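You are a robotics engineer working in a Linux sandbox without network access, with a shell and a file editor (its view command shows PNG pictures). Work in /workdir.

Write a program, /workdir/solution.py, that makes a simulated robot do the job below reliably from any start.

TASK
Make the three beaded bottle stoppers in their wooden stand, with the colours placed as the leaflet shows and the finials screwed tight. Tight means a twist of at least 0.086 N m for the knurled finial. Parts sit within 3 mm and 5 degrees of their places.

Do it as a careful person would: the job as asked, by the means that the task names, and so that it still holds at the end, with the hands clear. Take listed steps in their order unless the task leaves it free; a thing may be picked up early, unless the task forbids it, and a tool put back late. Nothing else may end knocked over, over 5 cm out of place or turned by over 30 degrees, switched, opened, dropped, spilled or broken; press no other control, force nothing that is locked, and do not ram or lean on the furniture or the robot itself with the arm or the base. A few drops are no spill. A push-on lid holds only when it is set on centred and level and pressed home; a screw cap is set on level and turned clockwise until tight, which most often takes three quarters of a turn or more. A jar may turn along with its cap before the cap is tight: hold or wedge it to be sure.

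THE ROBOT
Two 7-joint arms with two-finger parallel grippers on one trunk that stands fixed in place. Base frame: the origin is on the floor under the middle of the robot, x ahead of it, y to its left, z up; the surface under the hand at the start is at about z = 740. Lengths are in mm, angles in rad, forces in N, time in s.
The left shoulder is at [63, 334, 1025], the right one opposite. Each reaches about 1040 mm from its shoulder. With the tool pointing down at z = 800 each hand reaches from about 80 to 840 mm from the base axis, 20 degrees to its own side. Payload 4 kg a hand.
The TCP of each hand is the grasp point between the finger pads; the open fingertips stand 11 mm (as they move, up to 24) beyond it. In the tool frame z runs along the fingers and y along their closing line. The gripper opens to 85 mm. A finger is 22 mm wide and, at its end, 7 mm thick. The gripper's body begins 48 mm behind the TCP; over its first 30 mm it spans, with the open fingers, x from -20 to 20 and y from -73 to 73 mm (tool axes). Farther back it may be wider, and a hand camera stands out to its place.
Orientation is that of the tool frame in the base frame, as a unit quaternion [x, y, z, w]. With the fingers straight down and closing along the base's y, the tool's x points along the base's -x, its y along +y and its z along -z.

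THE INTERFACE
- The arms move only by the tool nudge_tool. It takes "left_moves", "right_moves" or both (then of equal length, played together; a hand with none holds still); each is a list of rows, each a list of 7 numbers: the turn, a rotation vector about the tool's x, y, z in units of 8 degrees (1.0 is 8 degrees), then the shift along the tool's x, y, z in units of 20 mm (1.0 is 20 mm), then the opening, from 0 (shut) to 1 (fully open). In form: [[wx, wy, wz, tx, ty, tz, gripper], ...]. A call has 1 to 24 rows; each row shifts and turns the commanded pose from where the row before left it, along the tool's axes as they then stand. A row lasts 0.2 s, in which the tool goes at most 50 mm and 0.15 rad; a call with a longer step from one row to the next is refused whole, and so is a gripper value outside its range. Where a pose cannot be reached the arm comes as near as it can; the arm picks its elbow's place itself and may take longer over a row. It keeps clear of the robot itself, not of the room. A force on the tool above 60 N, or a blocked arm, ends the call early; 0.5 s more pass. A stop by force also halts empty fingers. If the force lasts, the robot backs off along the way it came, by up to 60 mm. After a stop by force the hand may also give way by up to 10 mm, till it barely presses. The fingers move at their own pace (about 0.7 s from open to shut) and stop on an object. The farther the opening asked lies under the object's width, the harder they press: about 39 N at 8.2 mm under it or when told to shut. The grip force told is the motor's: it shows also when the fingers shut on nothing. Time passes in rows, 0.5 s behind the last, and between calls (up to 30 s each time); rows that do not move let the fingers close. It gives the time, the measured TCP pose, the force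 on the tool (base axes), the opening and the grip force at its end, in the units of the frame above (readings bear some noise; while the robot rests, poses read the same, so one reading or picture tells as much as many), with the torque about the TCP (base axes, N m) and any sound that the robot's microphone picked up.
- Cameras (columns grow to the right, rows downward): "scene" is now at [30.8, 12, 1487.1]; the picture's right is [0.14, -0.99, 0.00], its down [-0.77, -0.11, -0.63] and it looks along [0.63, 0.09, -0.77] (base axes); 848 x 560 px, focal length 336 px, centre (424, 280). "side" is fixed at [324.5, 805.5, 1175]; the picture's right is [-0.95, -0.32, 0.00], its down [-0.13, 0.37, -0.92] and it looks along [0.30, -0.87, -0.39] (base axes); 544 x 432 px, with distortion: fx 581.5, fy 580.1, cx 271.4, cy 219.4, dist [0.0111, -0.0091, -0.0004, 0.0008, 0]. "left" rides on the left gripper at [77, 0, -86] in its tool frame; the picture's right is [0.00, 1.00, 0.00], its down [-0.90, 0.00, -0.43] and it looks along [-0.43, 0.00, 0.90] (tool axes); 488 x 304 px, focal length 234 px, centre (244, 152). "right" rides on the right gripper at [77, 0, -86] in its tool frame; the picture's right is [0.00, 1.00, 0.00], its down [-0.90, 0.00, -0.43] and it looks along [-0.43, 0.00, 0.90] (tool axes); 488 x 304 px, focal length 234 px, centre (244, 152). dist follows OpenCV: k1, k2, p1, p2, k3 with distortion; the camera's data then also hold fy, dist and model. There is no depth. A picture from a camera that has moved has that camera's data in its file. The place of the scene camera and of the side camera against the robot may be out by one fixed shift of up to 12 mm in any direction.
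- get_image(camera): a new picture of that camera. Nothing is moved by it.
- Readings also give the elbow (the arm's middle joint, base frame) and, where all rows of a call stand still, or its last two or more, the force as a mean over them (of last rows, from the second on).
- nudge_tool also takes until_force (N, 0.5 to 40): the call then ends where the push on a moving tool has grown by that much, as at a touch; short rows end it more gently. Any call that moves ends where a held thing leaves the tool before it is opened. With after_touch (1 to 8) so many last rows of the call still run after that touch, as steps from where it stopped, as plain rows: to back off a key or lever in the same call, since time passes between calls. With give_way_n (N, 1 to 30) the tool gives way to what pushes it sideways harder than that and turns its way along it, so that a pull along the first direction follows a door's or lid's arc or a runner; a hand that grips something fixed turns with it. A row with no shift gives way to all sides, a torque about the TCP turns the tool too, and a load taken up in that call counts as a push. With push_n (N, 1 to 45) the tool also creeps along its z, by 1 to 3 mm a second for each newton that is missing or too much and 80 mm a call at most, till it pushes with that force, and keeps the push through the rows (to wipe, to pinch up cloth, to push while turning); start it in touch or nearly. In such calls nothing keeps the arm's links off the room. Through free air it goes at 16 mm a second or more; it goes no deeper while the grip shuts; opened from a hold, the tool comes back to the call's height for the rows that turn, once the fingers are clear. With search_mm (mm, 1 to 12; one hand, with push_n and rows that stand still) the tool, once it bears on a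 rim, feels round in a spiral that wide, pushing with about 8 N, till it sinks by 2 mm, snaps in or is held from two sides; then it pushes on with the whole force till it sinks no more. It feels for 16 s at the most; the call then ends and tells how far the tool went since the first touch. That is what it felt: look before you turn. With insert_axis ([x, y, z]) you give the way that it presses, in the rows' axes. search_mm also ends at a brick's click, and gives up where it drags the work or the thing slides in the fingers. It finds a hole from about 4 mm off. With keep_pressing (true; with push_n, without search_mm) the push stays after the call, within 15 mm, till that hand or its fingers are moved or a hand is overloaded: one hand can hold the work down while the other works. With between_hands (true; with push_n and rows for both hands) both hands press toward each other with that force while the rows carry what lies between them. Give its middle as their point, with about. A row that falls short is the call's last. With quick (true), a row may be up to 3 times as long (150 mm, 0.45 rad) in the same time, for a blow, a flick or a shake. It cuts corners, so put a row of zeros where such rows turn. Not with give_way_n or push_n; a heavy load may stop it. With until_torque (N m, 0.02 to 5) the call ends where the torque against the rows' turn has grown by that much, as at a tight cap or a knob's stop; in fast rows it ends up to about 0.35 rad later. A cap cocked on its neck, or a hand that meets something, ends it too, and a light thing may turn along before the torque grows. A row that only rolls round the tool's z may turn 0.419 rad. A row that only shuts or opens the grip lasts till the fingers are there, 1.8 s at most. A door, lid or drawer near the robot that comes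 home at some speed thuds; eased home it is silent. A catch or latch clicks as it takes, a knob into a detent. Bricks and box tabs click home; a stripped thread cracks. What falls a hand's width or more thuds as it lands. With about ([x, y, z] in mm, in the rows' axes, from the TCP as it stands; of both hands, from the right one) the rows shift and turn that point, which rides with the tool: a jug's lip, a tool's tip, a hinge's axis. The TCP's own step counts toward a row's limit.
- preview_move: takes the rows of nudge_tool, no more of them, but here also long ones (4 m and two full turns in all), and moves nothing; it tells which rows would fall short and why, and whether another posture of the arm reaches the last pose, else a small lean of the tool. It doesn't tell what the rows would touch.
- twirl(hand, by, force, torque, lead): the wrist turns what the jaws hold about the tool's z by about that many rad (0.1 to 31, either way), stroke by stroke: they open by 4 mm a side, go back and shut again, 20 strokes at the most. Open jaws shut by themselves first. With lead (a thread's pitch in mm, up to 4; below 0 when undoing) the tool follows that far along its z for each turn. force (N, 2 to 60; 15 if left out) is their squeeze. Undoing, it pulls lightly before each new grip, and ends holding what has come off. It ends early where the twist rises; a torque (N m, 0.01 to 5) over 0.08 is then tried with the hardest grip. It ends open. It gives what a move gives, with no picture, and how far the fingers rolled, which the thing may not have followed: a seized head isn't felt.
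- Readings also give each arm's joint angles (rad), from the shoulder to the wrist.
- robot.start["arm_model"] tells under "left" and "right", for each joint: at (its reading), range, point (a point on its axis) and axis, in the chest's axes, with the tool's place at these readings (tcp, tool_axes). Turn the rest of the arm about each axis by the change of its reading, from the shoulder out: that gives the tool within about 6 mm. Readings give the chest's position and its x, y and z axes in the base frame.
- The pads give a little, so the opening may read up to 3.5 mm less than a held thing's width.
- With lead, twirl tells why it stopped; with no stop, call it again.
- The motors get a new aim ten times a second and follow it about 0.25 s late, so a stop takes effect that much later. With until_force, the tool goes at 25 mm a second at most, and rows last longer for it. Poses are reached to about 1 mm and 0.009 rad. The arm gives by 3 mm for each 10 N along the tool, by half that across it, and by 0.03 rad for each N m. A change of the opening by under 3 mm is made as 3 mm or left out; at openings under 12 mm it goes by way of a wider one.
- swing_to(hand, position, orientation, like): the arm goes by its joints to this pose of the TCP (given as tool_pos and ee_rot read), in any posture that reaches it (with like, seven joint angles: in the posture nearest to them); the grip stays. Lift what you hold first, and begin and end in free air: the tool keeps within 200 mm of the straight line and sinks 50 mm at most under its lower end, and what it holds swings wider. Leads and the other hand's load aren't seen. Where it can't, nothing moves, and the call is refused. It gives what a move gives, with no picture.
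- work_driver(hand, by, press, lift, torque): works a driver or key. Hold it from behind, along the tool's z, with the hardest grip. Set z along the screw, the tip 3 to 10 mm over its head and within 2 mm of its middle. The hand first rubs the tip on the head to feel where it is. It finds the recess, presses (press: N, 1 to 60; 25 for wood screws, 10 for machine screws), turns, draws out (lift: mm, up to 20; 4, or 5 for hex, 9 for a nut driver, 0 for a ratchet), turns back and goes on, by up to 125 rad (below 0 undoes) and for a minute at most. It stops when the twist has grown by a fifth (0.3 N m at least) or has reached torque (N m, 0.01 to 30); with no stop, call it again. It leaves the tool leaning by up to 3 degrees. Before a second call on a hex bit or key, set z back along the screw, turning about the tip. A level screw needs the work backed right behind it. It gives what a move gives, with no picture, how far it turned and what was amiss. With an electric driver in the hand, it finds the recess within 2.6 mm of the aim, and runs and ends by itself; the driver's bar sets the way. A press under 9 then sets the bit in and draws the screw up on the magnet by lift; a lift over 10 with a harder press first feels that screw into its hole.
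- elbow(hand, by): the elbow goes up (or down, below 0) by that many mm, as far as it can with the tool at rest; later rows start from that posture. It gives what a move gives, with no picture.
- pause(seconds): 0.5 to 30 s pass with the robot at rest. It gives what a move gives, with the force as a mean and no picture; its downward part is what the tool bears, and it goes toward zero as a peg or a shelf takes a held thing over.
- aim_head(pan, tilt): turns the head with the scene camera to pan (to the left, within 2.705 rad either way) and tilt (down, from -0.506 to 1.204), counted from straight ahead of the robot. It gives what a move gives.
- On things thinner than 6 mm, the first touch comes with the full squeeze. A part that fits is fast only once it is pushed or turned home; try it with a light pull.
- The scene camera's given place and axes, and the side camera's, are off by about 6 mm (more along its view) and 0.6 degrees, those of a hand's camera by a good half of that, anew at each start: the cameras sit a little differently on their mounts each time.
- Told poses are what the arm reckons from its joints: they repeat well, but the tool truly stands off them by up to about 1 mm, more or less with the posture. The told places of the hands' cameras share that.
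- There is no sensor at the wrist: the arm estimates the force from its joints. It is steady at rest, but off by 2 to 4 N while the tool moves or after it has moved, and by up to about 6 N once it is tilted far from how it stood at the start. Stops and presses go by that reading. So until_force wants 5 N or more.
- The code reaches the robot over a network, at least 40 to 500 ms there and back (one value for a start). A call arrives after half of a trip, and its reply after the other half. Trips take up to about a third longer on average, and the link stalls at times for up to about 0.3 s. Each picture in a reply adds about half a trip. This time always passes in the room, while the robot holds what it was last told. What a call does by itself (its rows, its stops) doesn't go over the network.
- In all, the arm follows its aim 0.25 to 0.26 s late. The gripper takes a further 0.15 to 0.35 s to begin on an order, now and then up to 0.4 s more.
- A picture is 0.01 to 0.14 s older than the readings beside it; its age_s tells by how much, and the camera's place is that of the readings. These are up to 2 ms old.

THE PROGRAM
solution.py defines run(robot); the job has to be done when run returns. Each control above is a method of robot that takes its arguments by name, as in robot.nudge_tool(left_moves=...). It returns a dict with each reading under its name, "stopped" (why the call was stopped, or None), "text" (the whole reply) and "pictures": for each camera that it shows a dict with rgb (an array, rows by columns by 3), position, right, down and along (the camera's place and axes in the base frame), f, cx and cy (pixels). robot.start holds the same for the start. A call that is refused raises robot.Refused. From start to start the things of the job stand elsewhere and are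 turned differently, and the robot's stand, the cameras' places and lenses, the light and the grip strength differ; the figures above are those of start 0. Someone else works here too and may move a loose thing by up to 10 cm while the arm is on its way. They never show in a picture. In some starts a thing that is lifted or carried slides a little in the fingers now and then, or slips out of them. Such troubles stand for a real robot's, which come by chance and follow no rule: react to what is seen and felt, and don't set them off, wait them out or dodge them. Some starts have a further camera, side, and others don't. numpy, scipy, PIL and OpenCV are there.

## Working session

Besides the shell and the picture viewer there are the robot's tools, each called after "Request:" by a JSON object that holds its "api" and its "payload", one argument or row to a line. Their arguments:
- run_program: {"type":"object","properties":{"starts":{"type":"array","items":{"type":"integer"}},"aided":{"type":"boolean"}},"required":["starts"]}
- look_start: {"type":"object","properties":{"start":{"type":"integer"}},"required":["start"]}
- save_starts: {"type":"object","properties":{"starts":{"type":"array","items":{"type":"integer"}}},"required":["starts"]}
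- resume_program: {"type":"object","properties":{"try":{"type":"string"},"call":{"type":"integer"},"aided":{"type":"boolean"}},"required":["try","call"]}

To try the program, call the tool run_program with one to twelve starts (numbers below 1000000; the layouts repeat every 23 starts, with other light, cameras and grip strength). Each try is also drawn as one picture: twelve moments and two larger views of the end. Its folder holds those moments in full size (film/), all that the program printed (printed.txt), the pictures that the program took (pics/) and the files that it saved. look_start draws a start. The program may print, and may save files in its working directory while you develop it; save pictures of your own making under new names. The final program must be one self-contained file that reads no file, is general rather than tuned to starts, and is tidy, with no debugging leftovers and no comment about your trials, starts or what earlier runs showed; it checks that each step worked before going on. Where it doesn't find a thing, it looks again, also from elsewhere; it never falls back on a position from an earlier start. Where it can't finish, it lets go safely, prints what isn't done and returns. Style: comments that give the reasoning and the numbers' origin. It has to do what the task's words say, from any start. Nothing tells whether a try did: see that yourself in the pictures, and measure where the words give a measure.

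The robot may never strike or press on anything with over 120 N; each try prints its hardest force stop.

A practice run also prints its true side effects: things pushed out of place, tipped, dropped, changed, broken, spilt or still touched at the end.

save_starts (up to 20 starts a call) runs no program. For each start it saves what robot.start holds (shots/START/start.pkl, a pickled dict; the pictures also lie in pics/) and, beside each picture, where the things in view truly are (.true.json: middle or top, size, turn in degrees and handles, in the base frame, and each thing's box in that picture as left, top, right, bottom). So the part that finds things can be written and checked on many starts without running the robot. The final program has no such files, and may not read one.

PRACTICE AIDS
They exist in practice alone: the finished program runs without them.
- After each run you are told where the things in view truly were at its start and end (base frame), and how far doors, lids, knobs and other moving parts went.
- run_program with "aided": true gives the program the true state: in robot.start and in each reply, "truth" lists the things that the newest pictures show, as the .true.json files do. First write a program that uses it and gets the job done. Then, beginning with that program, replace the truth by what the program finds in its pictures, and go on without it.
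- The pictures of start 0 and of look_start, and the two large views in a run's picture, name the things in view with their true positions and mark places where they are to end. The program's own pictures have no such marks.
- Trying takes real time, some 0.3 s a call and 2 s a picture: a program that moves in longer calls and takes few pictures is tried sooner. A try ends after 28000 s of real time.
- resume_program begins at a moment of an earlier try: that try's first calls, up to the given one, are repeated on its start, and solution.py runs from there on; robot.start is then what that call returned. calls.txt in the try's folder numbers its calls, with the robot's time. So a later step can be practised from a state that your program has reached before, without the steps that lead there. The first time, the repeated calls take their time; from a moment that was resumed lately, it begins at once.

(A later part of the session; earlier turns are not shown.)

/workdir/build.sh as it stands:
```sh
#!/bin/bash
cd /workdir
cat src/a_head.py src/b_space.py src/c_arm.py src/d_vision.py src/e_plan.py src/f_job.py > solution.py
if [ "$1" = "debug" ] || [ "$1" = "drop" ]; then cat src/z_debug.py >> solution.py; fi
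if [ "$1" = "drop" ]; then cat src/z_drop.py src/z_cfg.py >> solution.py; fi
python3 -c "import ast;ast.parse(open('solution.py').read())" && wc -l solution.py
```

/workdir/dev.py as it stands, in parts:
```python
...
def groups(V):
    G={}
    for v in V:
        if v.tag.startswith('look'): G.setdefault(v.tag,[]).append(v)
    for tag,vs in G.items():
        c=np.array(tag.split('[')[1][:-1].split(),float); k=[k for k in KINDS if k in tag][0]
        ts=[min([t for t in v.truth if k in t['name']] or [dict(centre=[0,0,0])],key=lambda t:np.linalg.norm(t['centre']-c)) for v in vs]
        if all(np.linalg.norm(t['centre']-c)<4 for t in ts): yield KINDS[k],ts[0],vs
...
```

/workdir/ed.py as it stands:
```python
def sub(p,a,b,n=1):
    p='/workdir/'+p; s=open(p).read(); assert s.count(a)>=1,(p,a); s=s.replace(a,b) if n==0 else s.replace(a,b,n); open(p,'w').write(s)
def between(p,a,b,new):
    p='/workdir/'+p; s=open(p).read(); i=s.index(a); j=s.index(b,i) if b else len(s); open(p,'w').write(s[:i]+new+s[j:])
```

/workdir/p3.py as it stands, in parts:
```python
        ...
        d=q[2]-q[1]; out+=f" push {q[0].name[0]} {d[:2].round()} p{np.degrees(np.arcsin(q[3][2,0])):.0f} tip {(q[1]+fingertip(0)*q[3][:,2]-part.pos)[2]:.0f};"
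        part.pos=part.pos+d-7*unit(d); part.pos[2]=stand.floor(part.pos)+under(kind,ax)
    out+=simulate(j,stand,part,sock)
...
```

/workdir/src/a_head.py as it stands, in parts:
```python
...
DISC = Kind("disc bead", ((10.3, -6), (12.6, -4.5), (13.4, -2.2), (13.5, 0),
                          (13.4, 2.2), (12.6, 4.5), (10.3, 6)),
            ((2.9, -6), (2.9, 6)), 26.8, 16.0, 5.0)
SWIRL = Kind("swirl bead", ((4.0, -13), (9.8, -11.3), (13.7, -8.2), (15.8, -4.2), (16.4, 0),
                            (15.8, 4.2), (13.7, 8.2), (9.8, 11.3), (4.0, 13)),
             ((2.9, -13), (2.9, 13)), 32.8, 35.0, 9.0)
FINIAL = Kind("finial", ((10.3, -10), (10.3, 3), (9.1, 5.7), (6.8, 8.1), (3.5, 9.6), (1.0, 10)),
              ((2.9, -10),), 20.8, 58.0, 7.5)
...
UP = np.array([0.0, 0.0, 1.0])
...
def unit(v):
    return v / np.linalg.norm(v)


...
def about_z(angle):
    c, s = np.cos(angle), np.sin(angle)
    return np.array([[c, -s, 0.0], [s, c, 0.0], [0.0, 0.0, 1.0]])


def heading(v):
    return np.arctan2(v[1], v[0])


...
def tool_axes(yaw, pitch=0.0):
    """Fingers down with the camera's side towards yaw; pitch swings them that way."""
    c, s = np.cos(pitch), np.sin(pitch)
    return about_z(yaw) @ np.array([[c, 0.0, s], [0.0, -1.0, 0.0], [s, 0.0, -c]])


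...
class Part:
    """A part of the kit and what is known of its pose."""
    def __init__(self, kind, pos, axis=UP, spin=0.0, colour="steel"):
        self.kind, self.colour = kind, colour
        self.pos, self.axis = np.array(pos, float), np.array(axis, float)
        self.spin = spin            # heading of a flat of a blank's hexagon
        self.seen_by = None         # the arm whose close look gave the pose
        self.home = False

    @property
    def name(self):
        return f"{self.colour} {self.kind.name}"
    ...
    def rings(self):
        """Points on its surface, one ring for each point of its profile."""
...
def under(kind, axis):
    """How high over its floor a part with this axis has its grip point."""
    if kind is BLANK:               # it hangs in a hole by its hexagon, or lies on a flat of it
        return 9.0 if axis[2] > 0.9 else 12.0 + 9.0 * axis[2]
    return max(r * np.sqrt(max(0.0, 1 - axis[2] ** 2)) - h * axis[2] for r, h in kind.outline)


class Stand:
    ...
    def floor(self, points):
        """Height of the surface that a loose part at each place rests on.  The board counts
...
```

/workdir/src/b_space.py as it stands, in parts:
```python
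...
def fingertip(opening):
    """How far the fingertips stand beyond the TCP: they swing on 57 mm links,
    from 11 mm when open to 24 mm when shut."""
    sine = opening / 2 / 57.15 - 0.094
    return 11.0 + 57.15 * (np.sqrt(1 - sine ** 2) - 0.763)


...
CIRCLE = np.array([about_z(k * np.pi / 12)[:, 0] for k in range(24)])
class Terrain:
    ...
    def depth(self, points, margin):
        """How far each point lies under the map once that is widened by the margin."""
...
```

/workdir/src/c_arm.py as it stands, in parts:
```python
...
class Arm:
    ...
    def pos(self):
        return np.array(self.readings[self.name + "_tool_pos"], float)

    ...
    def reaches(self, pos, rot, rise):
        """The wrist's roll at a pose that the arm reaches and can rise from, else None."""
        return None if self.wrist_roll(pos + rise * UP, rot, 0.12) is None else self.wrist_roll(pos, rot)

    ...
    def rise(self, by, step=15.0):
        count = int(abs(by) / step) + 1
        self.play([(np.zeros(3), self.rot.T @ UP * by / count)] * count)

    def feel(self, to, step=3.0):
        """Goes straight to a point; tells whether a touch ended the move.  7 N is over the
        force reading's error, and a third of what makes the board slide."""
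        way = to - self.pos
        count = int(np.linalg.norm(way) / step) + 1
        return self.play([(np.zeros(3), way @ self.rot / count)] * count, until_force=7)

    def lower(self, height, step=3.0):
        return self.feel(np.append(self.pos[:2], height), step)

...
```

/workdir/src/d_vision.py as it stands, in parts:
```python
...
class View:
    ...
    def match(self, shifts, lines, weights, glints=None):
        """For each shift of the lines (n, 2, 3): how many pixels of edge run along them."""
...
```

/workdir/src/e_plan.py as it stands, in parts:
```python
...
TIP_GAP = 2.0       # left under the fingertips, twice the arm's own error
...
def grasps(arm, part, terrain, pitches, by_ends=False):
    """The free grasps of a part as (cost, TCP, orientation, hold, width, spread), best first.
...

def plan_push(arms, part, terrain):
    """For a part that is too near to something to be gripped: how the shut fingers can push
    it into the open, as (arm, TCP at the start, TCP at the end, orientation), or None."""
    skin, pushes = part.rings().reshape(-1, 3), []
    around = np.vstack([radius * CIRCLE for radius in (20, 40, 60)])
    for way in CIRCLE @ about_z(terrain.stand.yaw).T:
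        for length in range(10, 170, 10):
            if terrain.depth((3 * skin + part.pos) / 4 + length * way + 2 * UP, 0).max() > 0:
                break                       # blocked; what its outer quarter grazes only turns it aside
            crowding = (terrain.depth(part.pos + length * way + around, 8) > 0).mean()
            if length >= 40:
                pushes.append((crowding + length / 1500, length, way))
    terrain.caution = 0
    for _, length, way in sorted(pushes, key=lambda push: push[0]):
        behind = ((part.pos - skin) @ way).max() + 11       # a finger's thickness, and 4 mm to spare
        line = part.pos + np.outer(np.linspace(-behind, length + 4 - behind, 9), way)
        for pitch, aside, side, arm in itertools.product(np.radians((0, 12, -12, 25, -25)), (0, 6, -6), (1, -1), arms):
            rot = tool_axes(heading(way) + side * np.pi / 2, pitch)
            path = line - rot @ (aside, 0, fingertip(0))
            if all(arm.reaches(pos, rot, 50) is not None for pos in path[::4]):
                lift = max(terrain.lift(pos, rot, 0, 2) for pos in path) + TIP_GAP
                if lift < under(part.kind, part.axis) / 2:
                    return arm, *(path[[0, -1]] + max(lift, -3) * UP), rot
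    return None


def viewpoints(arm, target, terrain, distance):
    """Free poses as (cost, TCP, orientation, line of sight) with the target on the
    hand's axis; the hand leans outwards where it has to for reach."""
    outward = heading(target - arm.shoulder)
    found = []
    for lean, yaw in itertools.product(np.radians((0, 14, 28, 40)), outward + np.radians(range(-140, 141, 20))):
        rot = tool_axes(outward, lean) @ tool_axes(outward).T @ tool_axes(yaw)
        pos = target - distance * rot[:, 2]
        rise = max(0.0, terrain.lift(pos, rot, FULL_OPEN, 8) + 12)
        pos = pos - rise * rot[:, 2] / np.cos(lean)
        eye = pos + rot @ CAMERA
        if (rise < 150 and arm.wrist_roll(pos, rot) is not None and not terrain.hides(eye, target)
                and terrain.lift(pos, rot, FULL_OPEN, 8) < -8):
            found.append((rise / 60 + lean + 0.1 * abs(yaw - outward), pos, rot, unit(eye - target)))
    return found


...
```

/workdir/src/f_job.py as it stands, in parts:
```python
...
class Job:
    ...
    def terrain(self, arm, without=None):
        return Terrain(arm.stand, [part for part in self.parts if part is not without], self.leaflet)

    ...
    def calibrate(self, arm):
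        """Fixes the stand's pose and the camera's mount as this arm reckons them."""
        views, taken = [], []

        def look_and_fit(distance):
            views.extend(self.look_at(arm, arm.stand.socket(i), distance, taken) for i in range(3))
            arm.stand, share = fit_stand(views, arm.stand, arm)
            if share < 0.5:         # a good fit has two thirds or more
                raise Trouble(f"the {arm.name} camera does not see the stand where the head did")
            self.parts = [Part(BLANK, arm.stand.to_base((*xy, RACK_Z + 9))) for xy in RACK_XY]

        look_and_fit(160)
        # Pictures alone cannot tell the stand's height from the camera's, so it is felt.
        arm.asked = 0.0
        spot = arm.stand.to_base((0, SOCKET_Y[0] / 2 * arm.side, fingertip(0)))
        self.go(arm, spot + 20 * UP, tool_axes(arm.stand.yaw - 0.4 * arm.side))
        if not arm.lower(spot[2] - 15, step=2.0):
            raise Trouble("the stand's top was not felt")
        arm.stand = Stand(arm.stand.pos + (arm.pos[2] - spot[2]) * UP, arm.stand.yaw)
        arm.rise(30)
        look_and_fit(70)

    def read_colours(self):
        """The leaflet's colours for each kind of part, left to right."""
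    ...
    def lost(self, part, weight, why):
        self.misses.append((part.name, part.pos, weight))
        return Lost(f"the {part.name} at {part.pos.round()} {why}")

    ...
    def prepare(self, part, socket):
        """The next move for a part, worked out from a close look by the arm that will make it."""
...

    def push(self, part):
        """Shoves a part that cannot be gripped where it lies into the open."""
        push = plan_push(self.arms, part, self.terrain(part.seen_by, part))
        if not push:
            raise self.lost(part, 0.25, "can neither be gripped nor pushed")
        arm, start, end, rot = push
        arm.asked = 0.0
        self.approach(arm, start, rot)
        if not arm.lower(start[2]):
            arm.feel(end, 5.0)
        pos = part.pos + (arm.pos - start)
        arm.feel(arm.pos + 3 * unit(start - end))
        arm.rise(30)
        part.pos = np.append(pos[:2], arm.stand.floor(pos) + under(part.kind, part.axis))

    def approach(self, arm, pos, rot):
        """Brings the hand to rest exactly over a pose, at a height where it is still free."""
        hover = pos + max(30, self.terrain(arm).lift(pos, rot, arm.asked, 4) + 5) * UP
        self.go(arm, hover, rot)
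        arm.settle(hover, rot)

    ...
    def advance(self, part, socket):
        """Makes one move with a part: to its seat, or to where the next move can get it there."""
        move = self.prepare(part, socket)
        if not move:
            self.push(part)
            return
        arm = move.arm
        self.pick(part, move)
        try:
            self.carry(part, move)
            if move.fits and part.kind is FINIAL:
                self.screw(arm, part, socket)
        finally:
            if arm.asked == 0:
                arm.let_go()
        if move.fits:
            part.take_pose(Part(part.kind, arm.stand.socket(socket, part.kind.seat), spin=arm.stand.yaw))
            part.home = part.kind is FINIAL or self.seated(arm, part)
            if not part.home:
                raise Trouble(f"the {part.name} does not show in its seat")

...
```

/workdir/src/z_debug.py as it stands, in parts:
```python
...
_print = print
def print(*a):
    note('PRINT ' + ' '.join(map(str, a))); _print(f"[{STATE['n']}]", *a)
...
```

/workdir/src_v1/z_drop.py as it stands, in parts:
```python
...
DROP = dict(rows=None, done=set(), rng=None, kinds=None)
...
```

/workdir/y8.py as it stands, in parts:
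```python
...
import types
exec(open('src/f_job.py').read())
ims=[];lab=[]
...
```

```bash
cd /workdir && python3 - <<'E'
from ed import *
between('src/e_plan.py','def plan_push(','def viewpoints(','''def plan_push(arms, part, terrain):
    """For a part that is too near to something to be gripped: how the shut fingers can push it to
    where it can be, as (arm, first TCP, last TCP, orientation, the part's new place), or None."""
    skin, pushes = part.rings().reshape(-1, 3) - part.pos, []
    around, height = np.vstack([radius * CIRCLE for radius in (20, 40, 60)]), under(part.kind, part.axis)
    for way in CIRCLE @ about_z(terrain.stand.yaw).T:
        for length in range(10, 190, 10):
            goal = part.pos + length * way
            if terrain.depth(goal + 0.75 * skin + 2 * UP, 0).max() > 0:
                break                       # blocked; what its outer quarter grazes only turns it aside
            goal[2] = terrain.stand.floor(goal) + height
            if length >= 30:
                pushes.append(((terrain.depth(goal + around, 8) > 0).mean() + length / 1500, length, way, goal))
    terrain.caution = 0
    for _, length, way, goal in sorted(pushes, key=lambda push: push[0]):
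        if not any(grasps(arm, Part(part.kind, goal, part.axis, part.spin), terrain, (0, 18)) for arm in arms):
            continue
        # The fingers, 7 mm thick, come down 4 mm behind all of it and meet its upper half.
        first, last = (skin @ way).min() - 11, (skin[skin[:, 2] > 0] @ way).min() - 7 + length
        line = part.pos + np.outer(np.linspace(first, last, 13), way)
        for pitch, aside, side, arm in itertools.product(np.radians((0, 12, -12, 25, -25)), (0, 6, -6), (1, -1), arms):
            rot = tool_axes(heading(way) + side * np.pi / 2, pitch)
            path = line - rot @ (aside, 0, fingertip(0))
            if all(arm.reaches(pos, rot, 50) is not None for pos in path[::6]):
                lift = max(terrain.lift(pos, rot, 0, 2) for pos in path) + TIP_GAP
                if lift < height / 2:
                    return arm, *(path[[0, -1]] + max(lift, -3) * UP), rot, goal
    return None


''')
between('src/f_job.py','    def push(','    def approach(','''    def push(self, part):
        """Shoves a part that cannot be gripped where it lies into the open."""
        push = plan_push(self.arms, part, self.terrain(self.arms[0], part))
        if not push:
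            raise self.lost(part, 0.1, "can neither be gripped nor pushed")
        arm, start, end, rot, goal = push
        arm.asked = 0.0
        self.approach(arm, start, rot)
        blocked = arm.lower(start[2]) or arm.feel(end, 5.0)
        arm.feel(arm.pos + 3 * unit(start - end))
        arm.rise(30)
        if blocked:
            raise self.lost(part, 0.1, "did not let itself be pushed all the way")
        part.pos = goal

''')
sub('src/f_job.py','''        move = self.prepare(part, socket)
        if not move:
''','''        move = self.prepare(part, socket)
        if not move or self.missed(part, part.pos) % 1 > 0.35:
''')
sub('src/f_job.py','''        if not move or self.missed(part, part.pos) % 1 > 0.35:
''','''        if not move or part.snags > 1:
            part.snags = 0
''')
sub('src/f_job.py','''            arm.rise(30)
            raise self.lost(part, 0.2, "has something in the fingers' way")
''','''            arm.rise(30)
            part.snags += 1
            raise self.lost(part, 0.1, "has something in the fingers' way")
''')
sub('src/a_head.py','''        self.home = False

    @property
    def name''','''        self.snags = 0              # how often the fingers have met something on their way to it
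        self.home = False

    @property
    def name''')
sub('p3.py','''        part.pos=part.pos+d-7*unit(d); part.pos[2]=stand.floor(part.pos)+under(kind,ax)''','''        part.pos=q[4]''')
E
(timeout 570 python3 p3.py blank 1 50 > v/a.txt 2>&1 &  timeout 570 python3 p3.py finial 1 50 > v/b.txt 2>&1; wait); cat v/a.txt v/b.txt
```

```text
7 2 [-89. 175. -40.] [ 0.6 -0.7  0.2]  push l [-53. -53.] p0 tip -3; r35^12 2s
19 2 [141. -93. -40.] [-1.   0.1  0.2]  push r [17. 29.] p12 tip 3; r35^12 1s
7 2 [129. 164. -40.] [ 0.7 -0.6  0.2]  push l [ 35. 129.] p0 tip -3; l0>0^0 r-35^12 1s
1 1 [-94. 164. -40.] [0.5 0.8 0.2]  push l [-37. -64.] p0 tip 5; r0>0^0 r-35^12 3s
4 1 [ 54. -12. -40.] [ 0.1 -1.   0.2]  NOPUSH NONE 2s
6 1 [114. 200. -40.] [ 0.9 -0.4  0.2]  push l [76.  0.] p0 tip -3; l10/14>10^0 l-35^12 1s
9 2 [-69. -74. -40.] [-0.2  1.   0.2]  push r [-74. 128.] p0 tip 2; r-35^12 1s
11 1 [107. 205. -40.] [-0.9  0.3  0.2]  push l [44.  0.] p0 tip -3; l0/14>0^0 r-35^12 3s
20 1 [  41. -123.  -40.] [-0.7 -0.7  0.2]  NOPUSH NONE 2s
15 1 [  28. -127.  -40.] [-0.8 -0.6  0.2]  push l [-71. -71.] p0 tip 2; l35/14^12 1s
13 1 [140.  56. -40.] [ 1.  -0.2  0.2]  push l [34. 34.] p12 tip -4; l10/14>10^0 l-35^12 3s
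14 2 [-49. 122. -40.] [-1.   0.   0.2]  push l [-122.    0.] p0 tip 2; r35^12 1s
4 1 [ 63. -93. -40.] [ 0.1 -1.   0.2]  push r [  0. -91.] p12 tip -2; r35/14^12 1s
7 1 [132. 150. -40.] [0.3 0.9 0.2]  push l [-17. -62.] p0 tip -3; l-35/9x5^16 1s
22 0 [  29. -142.  -40.] [ 0.9 -0.3  0.2]  push r [138.   0.] p0 tip -3; r0>0^0 r-35^12 1s
18 0 [ 69. 202. -40.] [-1.   0.1  0.2]  push l [74.  0.] p0 tip -3; l10/9>10^0 r-35^12 1s
blank [0.04 0.28]
20 1 [-12. -30.  10.] [-0.3 -0.9  0. ]  push r [-101.   27.] p0 tip -0; r-35x2>55^3 r0^0 1s
12 1 [ 31. -75.  10.] [ 1. -0.  0.]  push l [ -43. -159.] p12 tip 5; r0>0^0 r-35x2>55^3 l0^0 1s
21 0 [ 57.  -5. -44.] [-0.7  0.7  0. ]  NOPUSH NONE 8s
13 1 [ 58. -44. -44.] [-0.2 -1.   0. ]  push r [   0. -184.] p0 tip 3; r-35x2>55^3 r0^0 4s
12 2 [121. 194. -44.] [ 0.8 -0.6  0. ]  push l [-11.  43.] p12 tip 1; l0/9>0^0 l-35x2>55^3 l0^0 2s
12 1 [ 14. -37.  10.] [-0.9 -0.5  0. ]  push l [-134.    0.] p0 tip -0; l-35x2>55^3 l0^0 1s
0 0 [-47. -38. -44.] [ 1.  -0.3  0. ]  NOPUSH NONE 20s
17 1 [-28. 123. -44.] [1.  0.2 0. ]  push l [-114.    0.] p12 tip 1; l-28/9x5>62^7 l0^0 1s
11 2 [ 25. -54.  10.] [0. 0. 1.]  push l [   0. -114.] p0 tip 0; r0/14^0 4s
21 0 [ 53. 110. -44.] [0.2 1.  0. ]  push l [ 72. -19.] p12 tip 1; l-35/9x2>55^3 l0^0 1s
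21 2 [ 50.  44. -44.] [-0.7  0.7  0. ]  NOPUSH NONE 6s
8 1 [ 53. -18. -44.] [ 0.4 -0.9  0. ]  NOPUSH NONE 2s
2 2 [11. 27. 10.] [-0.4 -0.9  0. ]  NOPUSH NONE 4s
0 1 [-23.  34.  10.] [0.3 1.  0. ]  push l [-94.   0.] p0 tip -2; l-28/9x5>62^7 l0^0 1s
1 2 [  4. -37.  10.] [-0.4  0.9  0. ]  push r [-120.   32.] p0 tip -0; r-35x2>55^3 r0^0 1s
18 1 [ 57.  -2. -44.] [-0.3  0.9  0. ]  NOPUSH NONE 2s
19 1 [ 42. 130. -44.] [-0.5  0.9  0. ]  push l [-184.    0.] p12 tip 1; r-35x2>55^3 r0^0 2s
3 2 [-51.  28. -44.] [-0.6  0.8  0. ]  push l [ -48. -178.] p12 tip 2; r-35x2>55^3 r0^0 9s
3 1 [-14. 125. -44.] [-0.4 -0.9  0. ]  push l [-124.    0.] p12 tip 1; l-35x2>55^3 l0^0 1s
finial [0.12 0.26]
```

```bash
cd /workdir && cat > src/z_cfg.py <<'E'
def CONFIG(robot):
    DROP['kinds'] = (DISC, SWIRL, FINIAL)
    DROP['range'].update({DISC: (2, 15), SWIRL: (2, 14), FINIAL: (2, 15)})
    Job.screw = lambda *a: None
    _fit = Job.fit
    def fit(self, part, socket):
        try: _fit(self, part, socket)
        except Trouble as t: print('GAVE UP', t); raise
    Job.fit = fit
    global ATTEMPTS
    ATTEMPTS = 9
E
sed -i 's/^def print(\*a):/def print(*a):\n    if not str(a[0]).startswith(("GAVE", "Not fin", "The three")): return note("PRINT " + " ".join(map(str, a)))/' src/z_debug.py && ./build.sh drop
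```

```text
1511 solution.py
```

Request:
{"api": "run_program", "payload": {
  "starts": [1,9,11,12,16,19,21,22],
  "aided": true
}}

```text
start 1: the program ran to its end; ended at 1664 s after 829 calls; force stops 0; side effects: none; picture: runs/020_start1/film.png
truly, at the start (base frame, mm): stopper blank middle [753.0, 105.0, 810.0], turned -90.0 degrees; white disc bead middle [613.0, 180.0, 766.0], turned -90.0 degrees; blue swirl bead middle [753.0, -127.0, 767.0], turned 82.0 degrees; stopper blank middle [683.0, 105.0, 810.0], turned -90.0 degrees; yellow disc bead middle [753.0, 180.0, 766.0], turned -90.0 degrees; green swirl bead middle [572.0, -49.0, 767.0], turned 127.0 degrees; stopper blank middle [613.0, 105.0, 810.0], turned -90.0 degrees; purple disc bead middle [683.0, 180.0, 766.0], turned -90.0 degrees; orange swirl bead middle [777.0, -13.0, 767.0], turned -154.0 degrees; knurled finial middle [649.0, -422.0, 751.0], turned 9.0 degrees; knurled finial middle [740.0, -345.0, 764.0], turned 172.0 degrees; knurled finial middle [546.0, -154.0, 764.0], turned -121.0 degrees; stopper stand middle [663.0, -60.0, 781.0], turned -90.0 degrees; stopper board middle [663.0, -60.0, 769.0], turned -90.0 degrees
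truly, at the end (base frame, mm): stopper blank middle [663.0, 8.0, 812.0], turned -90.0 degrees; white disc bead middle [662.0, 7.0, 824.0], turned 11.0 degrees; blue swirl bead middle [836.0, -63.0, 762.0], turned 114.0 degrees; stopper blank middle [663.0, -60.0, 812.0], turned -90.0 degrees; yellow disc bead middle [662.0, -59.0, 824.0], turned -18.0 degrees; green swirl bead middle [572.0, -49.0, 767.0], turned 127.0 degrees; stopper blank middle [664.0, -128.0, 812.0], turned -89.0 degrees; purple disc bead middle [663.0, -128.0, 824.0], turned 176.0 degrees; orange swirl bead middle [777.0, -12.0, 767.0], turned -153.0 degrees; knurled finial middle [649.0, -422.0, 751.0], turned 9.0 degrees; knurled finial middle [740.0, -345.0, 764.0], turned 172.0 degrees; knurled finial middle [546.0, -154.0, 764.0], turned -121.0 degrees
[828] GAVE UP the blue swirl bead could not be fitted
[828] Not finished: the blue swirl bead could not be fitted. Not fitted: blue swirl bead, green swirl bead, orange swirl bead, steel finial, steel finial, steel finial.

start 9: the program ran to its end; ended at 1484 s after 722 calls; force stops 0; side effects: none; picture: runs/020_start9/film.png
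truly, at the start (base frame, mm): stopper blank middle [703.0, 105.0, 810.0], turned -90.0 degrees; white disc bead middle [563.0, 180.0, 766.0], turned -90.0 degrees; blue swirl bead middle [747.0, -33.0, 767.0], turned 150.0 degrees; stopper blank middle [633.0, 105.0, 810.0], turned -90.0 degrees; yellow disc bead middle [703.0, 180.0, 766.0], turned -90.0 degrees; green swirl bead middle [515.0, -218.0, 767.0], turned -172.0 degrees; stopper blank middle [563.0, 105.0, 810.0], turned -90.0 degrees; purple disc bead middle [633.0, 180.0, 766.0], turned -90.0 degrees; orange swirl bead middle [746.0, -187.0, 767.0], turned -91.0 degrees; knurled finial middle [649.0, -338.0, 764.0], turned 42.0 degrees; knurled finial middle [747.0, -330.0, 764.0], turned 23.0 degrees; knurled finial middle [495.0, -118.0, 764.0], turned -106.0 degrees; stopper stand middle [613.0, -60.0, 781.0], turned -90.0 degrees; stopper board middle [613.0, -60.0, 769.0], turned -90.0 degrees
truly, at the end (base frame, mm): stopper blank middle [612.0, 8.0, 812.0], turned -90.0 degrees; white disc bead middle [612.0, 8.0, 824.0], turned -112.0 degrees; blue swirl bead middle [613.0, 8.0, 843.0], turned 155.0 degrees; stopper blank middle [613.0, -60.0, 812.0], turned -90.0 degrees; yellow disc bead middle [613.0, -61.0, 824.0], turned -156.0 degrees; green swirl bead middle [613.0, -60.0, 843.0], turned 57.0 degrees; stopper blank middle [613.0, -128.0, 812.0], turned -90.0 degrees; purple disc bead middle [612.0, -129.0, 824.0], turned 86.0 degrees; orange swirl bead middle [613.0, -129.0, 843.0], turned 4.0 degrees; knurled finial middle [613.0, -128.0, 871.0], turned 149.0 degrees; knurled finial middle [613.0, -60.0, 871.0], turned -6.0 degrees; knurled finial middle [612.0, 8.0, 871.0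], turned -149.0 degrees
[721] The three stoppers are built and tight.

start 11: the program ran to its end; ended at 1276 s after 680 calls; force stops 0; side effects: none; picture: runs/020_start11/film.png
truly, at the start (base frame, mm): stopper blank middle [703.0, 255.0, 810.0], turned -90.0 degrees; white disc bead middle [563.0, 330.0, 766.0], turned -90.0 degrees; blue swirl bead middle [740.0, -23.0, 767.0], turned -24.0 degrees; stopper blank middle [633.0, 255.0, 810.0], turned -90.0 degrees; yellow disc bead middle [703.0, 330.0, 766.0], turned -90.0 degrees; green swirl bead middle [525.0, 141.0, 767.0], turned 127.0 degrees; stopper blank middle [563.0, 255.0, 810.0], turned -90.0 degrees; purple disc bead middle [633.0, 330.0, 766.0], turned -90.0 degrees; orange swirl bead middle [703.0, 158.0, 767.0], turned -20.0 degrees; knurled finial middle [732.0, -134.0, 764.0], turned -108.0 degrees; knurled finial middle [628.0, -211.0, 764.0], turned 28.0 degrees; knurled finial middle [482.0, -201.0, 764.0], turned -82.0 degrees; stopper stand middle [613.0, 90.0, 781.0], turned -90.0 degrees; stopper board middle [613.0, 90.0, 769.0], turned -90.0 degrees
truly, at the end (base frame, mm): stopper blank middle [612.0, 158.0, 812.0], turned -90.0 degrees; white disc bead middle [612.0, 158.0, 824.0], turned 153.0 degrees; blue swirl bead middle [613.0, 157.0, 843.0], turned -9.0 degrees; stopper blank middle [613.0, 90.0, 812.0], turned -90.0 degrees; yellow disc bead middle [613.0, 90.0, 824.0], turned -90.0 degrees; green swirl bead middle [613.0, 90.0, 843.0], turned 136.0 degrees; stopper blank middle [613.0, 22.0, 812.0], turned -90.0 degrees; purple disc bead middle [612.0, 22.0, 824.0], turned -165.0 degrees; orange swirl bead middle [613.0, 23.0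, 843.0], turned 164.0 degrees; knurled finial middle [612.0, 158.0, 871.0], turned -160.0 degrees; knurled finial middle [613.0, 90.0, 871.0], turned 60.0 degrees; knurled finial middle [613.0, 22.0, 871.0], turned -72.0 degrees
[679] The three stoppers are built and tight.

start 12: the program ran to its end; ended at 1131 s after 587 calls; force stops 0; side effects: none; picture: runs/020_start12/film.png
truly, at the start (base frame, mm): stopper blank middle [753.0, 255.0, 810.0], turned -90.0 degrees; white disc bead middle [613.0, 330.0, 766.0], turned -90.0 degrees; blue swirl bead middle [796.0, 92.0, 767.0], turned 83.0 degrees; stopper blank middle [683.0, 255.0, 810.0], turned -90.0 degrees; yellow disc bead middle [753.0, 330.0, 766.0], turned -90.0 degrees; green swirl bead middle [554.0, 55.0, 767.0], turned -75.0 degrees; stopper blank middle [613.0, 255.0, 810.0], turned -90.0 degrees; purple disc bead middle [683.0, 330.0, 766.0], turned -90.0 degrees; orange swirl bead middle [779.0, -126.0, 767.0], turned -143.0 degrees; knurled finial middle [736.0, -193.0, 764.0], turned 42.0 degrees; knurled finial middle [719.0, -144.0, 764.0], turned 38.0 degrees; knurled finial middle [542.0, -118.0, 764.0], turned 61.0 degrees; stopper stand middle [663.0, 90.0, 781.0], turned -90.0 degrees; stopper board middle [663.0, 90.0, 769.0], turned -90.0 degrees
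truly, at the end (base frame, mm): stopper blank middle [663.0, 158.0, 812.0], turned -90.0 degrees; white disc bead middle [663.0, 158.0, 824.0], turned -13.0 degrees; blue swirl bead middle [663.0, 158.0, 843.0], turned 84.0 degrees; stopper blank middle [663.0, 89.0, 812.0], turned -90.0 degrees; yellow disc bead middle [663.0, 90.0, 824.0], turned 69.0 degrees; green swirl bead middle [663.0, 90.0, 843.0], turned -84.0 degrees; stopper blank middle [663.0, 22.0, 812.0], turned -90.0 degrees; purple disc bead middle [663.0, 22.0, 824.0], turned -65.0 degrees; orange swirl bead middle [663.0, 22.0, 843.0], turned -135.0 degrees; knurled finial middle [663.0, 22.0, 871.0], turned 92.0 degrees; knurled finial middle [663.0, 89.0, 871.0], turned 25.0 degrees; knurled finial middle [663.0, 158.0, 871.0], turned 90.0 degrees
[586] The three stoppers are built and tight.

start 16: the program ran to its end; ended at 1429 s after 842 calls; force stops 0; side effects: none; picture: runs/020_start16/film.png
truly, at the start (base frame, mm): stopper blank middle [703.0, 155.0, 810.0], turned -90.0 degrees; white disc bead middle [563.0, 230.0, 766.0], turned -90.0 degrees; blue swirl bead middle [724.0, -166.0, 767.0], turned 120.0 degrees; stopper blank middle [633.0, 155.0, 810.0], turned -90.0 degrees; yellow disc bead middle [703.0, 230.0, 766.0], turned -90.0 degrees; green swirl bead middle [549.0, -200.0, 767.0], turned -176.0 degrees; stopper blank middle [563.0, 155.0, 810.0], turned -90.0 degrees; purple disc bead middle [633.0, 230.0, 766.0], turned -90.0 degrees; orange swirl bead middle [704.0, -72.0, 767.0], turned 15.0 degrees; knurled finial middle [687.0, -293.0, 764.0], turned 88.0 degrees; knurled finial middle [761.0, -259.0, 764.0], turned -125.0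 degrees; knurled finial middle [496.0, -154.0, 764.0], turned 91.0 degrees; stopper stand middle [613.0, -10.0, 781.0], turned -90.0 degrees; stopper board middle [613.0, -10.0, 769.0], turned -90.0 degrees
truly, at the end (base frame, mm): stopper blank middle [613.0, 58.0, 812.0], turned -90.0 degrees; white disc bead middle [614.0, 59.0, 824.0], turned -148.0 degrees; blue swirl bead middle [614.0, 59.0, 843.0], turned 97.0 degrees; stopper blank middle [613.0, -10.0, 812.0], turned -90.0 degrees; yellow disc bead middle [613.0, -10.0, 824.0], turned -154.0 degrees; green swirl bead middle [614.0, -10.0, 843.0], turned -179.0 degrees; stopper blank middle [613.0, -78.0, 812.0], turned -90.0 degrees; purple disc bead middle [612.0, -78.0, 824.0], turned -102.0 degrees; orange swirl bead middle [787.0, -27.0, 761.0], turned 74.0 degrees; knurled finial middle [687.0, -293.0, 764.0], turned 88.0 degrees; knurled finial middle [761.0, -259.0, 764.0], turned -125.0 degrees; knurled finial middle [496.0, -154.0, 764.0], turned 91.0 degrees
[840] GAVE UP the orange swirl bead could not be fitted
[840] Not finished: the orange swirl bead could not be fitted. Not fitted: orange swirl bead, steel finial, steel finial, steel finial.

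start 19: the program ran to its end; ended at 814 s after 428 calls; force stops 0; side effects: none; picture: runs/020_start19/film.png
truly, at the start (base frame, mm): stopper blank middle [703.0, 155.0, 810.0], turned -90.0 degrees; white disc bead middle [563.0, 230.0, 766.0], turned -90.0 degrees; blue swirl bead middle [719.0, -39.0, 767.0], turned 63.0 degrees; stopper blank middle [633.0, 155.0, 810.0], turned -90.0 degrees; yellow disc bead middle [703.0, 230.0, 766.0], turned -90.0 degrees; green swirl bead middle [514.0, 116.0, 767.0], turned 69.0 degrees; stopper blank middle [563.0, 155.0, 810.0], turned -90.0 degrees; purple disc bead middle [633.0, 230.0, 766.0], turned -90.0 degrees; orange swirl bead middle [753.0, -151.0, 767.0], turned -173.0 degrees; knurled finial middle [634.0, -235.0, 764.0], turned 11.0 degrees; knurled finial middle [759.0, -294.0, 764.0], turned -127.0 degrees; knurled finial middle [493.0, -32.0, 764.0], turned -119.0 degrees; stopper stand middle [613.0, -10.0, 781.0], turned -90.0 degrees; stopper board middle [613.0, -10.0, 769.0], turned -90.0 degrees
truly, at the end (base frame, mm): stopper blank middle [613.0, 58.0, 812.0], turned -90.0 degrees; white disc bead middle [587.0, 105.0, 760.0], turned -115.0 degrees; blue swirl bead middle [719.0, -39.0, 767.0], turned 63.0 degrees; stopper blank middle [613.0, -10.0, 812.0], turned -89.0 degrees; yellow disc bead middle [703.0, 230.0, 766.0], turned -90.0 degrees; green swirl bead middle [513.0, 117.0, 767.0], turned 66.0 degrees; stopper blank middle [613.0, -78.0, 812.0], turned -90.0 degrees; purple disc bead middle [633.0, 230.0, 766.0], turned -90.0 degrees; orange swirl bead middle [753.0, -151.0, 767.0], turned -173.0 degrees; knurled finial middle [634.0,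 -235.0, 764.0], turned 11.0 degrees; knurled finial middle [759.0, -294.0, 764.0], turned -127.0 degrees; knurled finial middle [493.0, -32.0, 764.0], turned -119.0 degrees
[427] GAVE UP the white disc bead could not be fitted
[427] Not finished: the white disc bead could not be fitted. Not fitted: white disc bead, yellow disc bead, purple disc bead, blue swirl bead, green swirl bead, orange swirl bead, steel finial, steel finial, steel finial.

start 21: the program ran to its end; ended at 1130 s after 516 calls; force stops 0; side effects: none; picture: runs/020_start21/film.png
truly, at the start (base frame, mm): stopper blank middle [703.0, 155.0, 810.0], turned -90.0 degrees; white disc bead middle [563.0, 230.0, 766.0], turned -90.0 degrees; blue swirl bead middle [706.0, 87.0, 767.0], turned -136.0 degrees; stopper blank middle [633.0, 155.0, 810.0], turned -90.0 degrees; yellow disc bead middle [703.0, 230.0, 766.0], turned -90.0 degrees; green swirl bead middle [529.0, -131.0, 767.0], turned 14.0 degrees; stopper blank middle [563.0, 155.0, 810.0], turned -90.0 degrees; purple disc bead middle [633.0, 230.0, 766.0], turned -90.0 degrees; orange swirl bead middle [611.0, -227.0, 767.0], turned 98.0 degrees; knurled finial middle [765.0, -309.0, 764.0], turned 44.0 degrees; knurled finial middle [601.0, -285.0, 764.0], turned -4.0 degrees; knurled finial middle [464.0, -140.0, 764.0], turned 150.0 degrees; stopper stand middle [613.0, -10.0, 781.0], turned -90.0 degrees; stopper board middle [613.0, -10.0, 769.0], turned -90.0 degrees
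truly, at the end (base frame, mm): stopper blank middle [613.0, 59.0, 812.0], turned -90.0 degrees; white disc bead middle [613.0, 59.0, 824.0], turned -129.0 degrees; blue swirl bead middle [706.0, 87.0, 767.0], turned -137.0 degrees; stopper blank middle [613.0, -9.0, 812.0], turned -89.0 degrees; yellow disc bead middle [787.0, -191.0, 753.0], turned -81.0 degrees; green swirl bead middle [529.0, -131.0, 767.0], turned 14.0 degrees; stopper blank middle [613.0, -77.0, 812.0], turned -90.0 degrees; purple disc bead middle [633.0, 230.0, 766.0], turned -90.0 degrees; orange swirl bead middle [611.0, -227.0, 767.0], turned 98.0 degrees; knurled finial middle [765.0, -309.0, 764.0], turned 44.0 degrees; knurled finial middle [601.0, -285.0, 764.0], turned -4.0 degrees; knurled finial middle [464.0, -140.0, 764.0], turned 150.0 degrees
[515] GAVE UP the yellow disc bead could not be fitted
[515] Not finished: the yellow disc bead could not be fitted. Not fitted: yellow disc bead, purple disc bead, blue swirl bead, green swirl bead, orange swirl bead, steel finial, steel finial, steel finial.

start 22: the program ran to its end; ended at 2264 s after 1315 calls; force stops 0; side effects: none; picture: runs/020_start22/film.png
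truly, at the start (base frame, mm): stopper blank middle [703.0, 155.0, 810.0], turned -90.0 degrees; white disc bead middle [563.0, 230.0, 766.0], turned -90.0 degrees; blue swirl bead middle [706.0, -59.0, 767.0], turned -69.0 degrees; stopper blank middle [633.0, 155.0, 810.0], turned -90.0 degrees; yellow disc bead middle [703.0, 230.0, 766.0], turned -90.0 degrees; green swirl bead middle [521.0, -96.0, 767.0], turned -4.0 degrees; stopper blank middle [563.0, 155.0, 810.0], turned -90.0 degrees; purple disc bead middle [633.0, 230.0, 766.0], turned -90.0 degrees; orange swirl bead middle [730.0, 75.0, 767.0], turned -32.0 degrees; knurled finial middle [754.0, -282.0, 764.0], turned -136.0 degrees; knurled finial middle [682.0, -273.0, 764.0], turned -95.0 degrees; knurled finial middle [537.0, -290.0, 764.0], turned -32.0 degrees; stopper stand middle [613.0, -10.0, 781.0], turned -90.0 degrees; stopper board middle [613.0, -10.0, 769.0], turned -90.0 degrees
truly, at the end (base frame, mm): stopper blank middle [614.0, 58.0, 812.0], turned -91.0 degrees; white disc bead middle [615.0, 58.0, 824.0], turned -131.0 degrees; blue swirl bead middle [613.0, 59.0, 843.0], turned -60.0 degrees; stopper blank middle [613.0, -10.0, 812.0], turned -90.0 degrees; yellow disc bead middle [612.0, -10.0, 824.0], turned 42.0 degrees; green swirl bead middle [613.0, -11.0, 843.0], turned -112.0 degrees; stopper blank middle [613.0, -77.0, 812.0], turned -90.0 degrees; purple disc bead middle [614.0, -78.0, 824.0], turned -94.0 degrees; orange swirl bead middle [614.0, -78.0, 843.0], turned -33.0 degrees; knurled finial middle [614.0, 58.0, 871.0], turned -109.0 degrees; knurled finial middle [613.0, -10.0, 871.0], turned -55.0 degrees; knurled finial middle [638.0, -157.0, 764.0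], turned 131.0 degrees
[1314] GAVE UP the steel finial could not be fitted
[1314] Not finished: the steel finial could not be fitted. Not fitted: steel finial.
```

```bash
cd /workdir && python3 - <<'E'
import re
for s in (1,9,11,12,16,19,21,22):
    print('==',s); cur=None
    for l in open(f'runs/020_start{s}/notes.txt'):
        m=re.match(r'\[(\d+)\] (.*)',l)
        if not m: continue
        n,t=m.groups()
        if t.startswith('DROPPED'):
            if cur: print(cur)
            cur=f"[{n}] {t.split(':')[0][8:]} ->"
        elif cur:
            if t.startswith('PRINT'): cur+=' ('+re.sub(r'the \w+ (\w+ bead|finial|blank) ','',t[6:])[:42]+')'
            elif t.startswith('inspect'): cur+=' I'+t[t.index('tilt')+4:] if 'tilt' in t else ' I?'
            elif t.startswith('move'): cur+=' FIT' if 'fits True' in t else ' stage'
            elif t.startswith('pushed'): cur+=' push'
            elif t.startswith('seated'): cur+=' S'+t[7]
            elif 'left the tool' in t: cur+=' REALSLIP'
    print(cur)
E
```

```text
== 1
[157] disc at [662.   7. 901.] -> SF (does not show in its seat) (at [662.   8. 823.] is not there) I 0 (at [669.  69. 759.] did not let itself be ) I 0 push I 0 FIT ST I 0 FIT
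[298] disc at [660. -58. 900.] -> SF (does not show in its seat) (at [662. -60. 823.] is not there) I 180 FIT ST I 0 FIT
[386] disc at [ 658. -128.  904.] -> SF (does not show in its seat) (at [ 664. -127.  824.] is not there) I 0 FIT ST (at [ 752. -128.  766.] is not there) I 0 FIT
[509] swirl at [681. -22. 902.] -> (has slipped) (at [832. -66. 752.] is not there) (at [832. -66. 752.] is not there) (at [832. -68. 752.] is not there) (at [252.  46. 752.] is not there) (at [252. -44. 752.] is not there) (at [252. -44. 752.] is not there) (at [252.  44. 752.] is not there) (GAVE UP could not be fitted) (Not finished: could not be fitted. Not fit)
== 9
[147] disc at [612.   9. 901.] -> ST I 0 FIT
[172] disc at [612. -58. 898.] -> SF (does not show in its seat) (at [612. -59. 823.] is not there) I 0 FIT ST I 0 FIT
[259] disc at [629. 173. 821.] -> (the part left the fingers) (at [632. 181. 765.] is not there) I 180 push I 180 FIT ST I 0 FIT
[347] swirl at [646.  -4. 900.] -> (has slipped) I 0 FIT ST I 0 FIT
[415] swirl at [ 579. -115.  889.] -> (has slipped) I 0 FIT ST I 0 FIT
[478] swirl at [ 628. -134.  903.] -> (has slipped) I 0 FIT ST I 0 FIT I 0 FIT
[558] finial at [ 678. -188.  866.] -> (has slipped) I 90 stage I 90 stage I 0 FIT I 0 FIT
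[675] finial at [ 624. -187.  885.] -> (has slipped) I 0 FIT (The three stoppers are built and tight.)
== 11
[145] disc at [596. 219. 886.] -> (has slipped) I 180 (at [580. 289. 760.] did not let itself be ) I 180 FIT ST I 0 FIT
[261] disc at [644. 170. 890.] -> (has slipped) I 0 FIT ST I 0 FIT
[326] disc at [617.  77. 900.] -> (has slipped) I 0 FIT ST I 0 FIT ST I 0 FIT ST I 0 FIT
[452] swirl at [614.  21. 904.] -> SF (does not show in its seat) (at [614.  21. 843.] is not there) I 180 FIT ST I 0 stage
[534] finial at [418.  -8. 791.] -> (has slipped) I 90 stage I 0 FIT I 0 stage
[615] finial at [451. -55. 793.] -> (has slipped) I 0 FIT I 0 FIT
[677] finial at [612.  23. 902.] -> (The three stoppers are built and tight.)
== 12
[151] disc at [618. 306. 834.] -> (has slipped) I 0 FIT ST I 0 FIT
[217] disc at [662.  90. 901.] -> SF (does not show in its seat) (at [662.  90. 824.] is not there) I 0 FIT ST I 0 FIT
[300] disc at [672. 190. 899.] -> (has slipped) I 165 FIT ST I 0 FIT ST I 0 FIT
[379] swirl at [662.  90. 902.] -> ST I 0 FIT
[404] swirl at [661.  20. 902.] -> ST I 0 FIT
[429] finial at [623.  66. 890.] -> (has slipped) I 0 stage I 0 FIT I 0 stage
[515] finial at [429.  11. 780.] -> I 0 FIT I 0 stage
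[561] finial at [428.   9. 778.] -> I 0 FIT (The three stoppers are built and tight.)
== 16
[148] disc at [596. 114. 887.] -> (has slipped) I 0 FIT ST I 0 FIT
[210] disc at [638.  57. 897.] -> (has slipped) I 0 FIT ST I 0 FIT
[276] disc at [624.  92. 900.] -> (has slipped) I 0 push I 0 FIT ST I 0 FIT
[360] swirl at [626.  25. 899.] -> (has slipped) I 0 FIT ST I 0 FIT
[423] swirl at [586. -89. 897.] -> (has slipped) I 0 FIT ST I 0 FIT
[492] swirl at [625. -76. 904.] -> SF (does not show in its seat) (at [613. -78. 842.] is not there) (at [782. -29. 753.] is not there) (at [782. -29. 753.] is not there) (at [648.  71. 767.] is not there) (at [638.  87. 821.] is not there) (at [586.  89. 821.] is not there) (at [628.   7. 821.] is not there) (at [648.   7. 767.] is not there) (GAVE UP could not be fitted) (Not finished: could not be fitted. Not fit)
== 19
[145] disc at [602.  91. 899.] -> (has slipped) I 38 push (at [453.  67. 767.] is not there) I 0 (at [587. 106. 760.] can neither be gripped) I 0 (at [587. 106. 760.] can neither be gripped) I 0 (at [587. 106. 760.] can neither be gripped) I 0 (at [587. 106. 760.] can neither be gripped) I 0 (at [587. 106. 760.] can neither be gripped) I 0 (at [587. 105. 760.] can neither be gripped) (GAVE UP could not be fitted) (Not finished: could not be fitted. Not fit)
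== 21
[152] disc at [611.  60. 900.] -> ST I 0 FIT
[175] disc at [637.  57. 896.] -> (has slipped) I 90 (at [ 784. -167.  753.] did not let itself ) (at [ 697. -172.  765.] is not there) (at [ 657. -126.  759.] is not there) (at [ 661. -110.  759.] is not there) (at [723. 172. 759.] is not there) (at [719. 154. 803.] is not there) (at [691. 134. 759.] is not there) (at [669. 140. 803.] is not there) (GAVE UP could not be fitted) (Not finished: could not be fitted. Not fit)
== 22
[149] disc at [613.  60. 901.] -> ST I 0 FIT
[171] disc at [694. 207. 834.] -> (has slipped) I 180 push I 180 FIT ST I 0 FIT
[251] disc at [623.  92. 900.] -> (has slipped) (at [617. 125. 760.] is not there) I 62 stage (at [625. 127. 767.] has been moved) I 62 stage (at [625. 127. 767.] has been moved) (at [637.  87. 814.] is not there) I 62 (at [625. 127. 767.] did not let itself be ) I 0 FIT ST I 0 FIT
[566] swirl at [679. -26. 844.] -> (has slipped) I 0 FIT ST I 0 FIT
[643] swirl at [542. -77. 837.] -> (has slipped) I 148 I 148 FIT (stays 26 mm over its place) I 148 stage I 148 FIT (stays 25 mm over its place) I 180 FIT ST I 0 FIT ST I 0 FIT
[847] finial at [613.  57. 903.] -> I 0 FIT
[866] finial at [ 641. -121.  888.] -> (has slipped) I 0 FIT I 0 FIT
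[926] finial at [ 601. -111.  899.] -> (has slipped) I 0 (at [617.  -9. 818.] can neither be gripped) I 0 (at [617.  -9. 818.] can neither be gripped) I 0 (at [617.  -9. 818.] can neither be gripped) I 0 (at [617.  -9. 818.] can neither be gripped) I 0 (at [617.  -9. 818.] can neither be gripped) I 0 (at [617.  -8. 818.] can neither be gripped) I 0 (at [617.  -9. 818.] can neither be gripped) I 0 (at [616.  -8. 818.] can neither be gripped) (GAVE UP could not be fitted) (Not finished: could not be fitted. Not fit)
```

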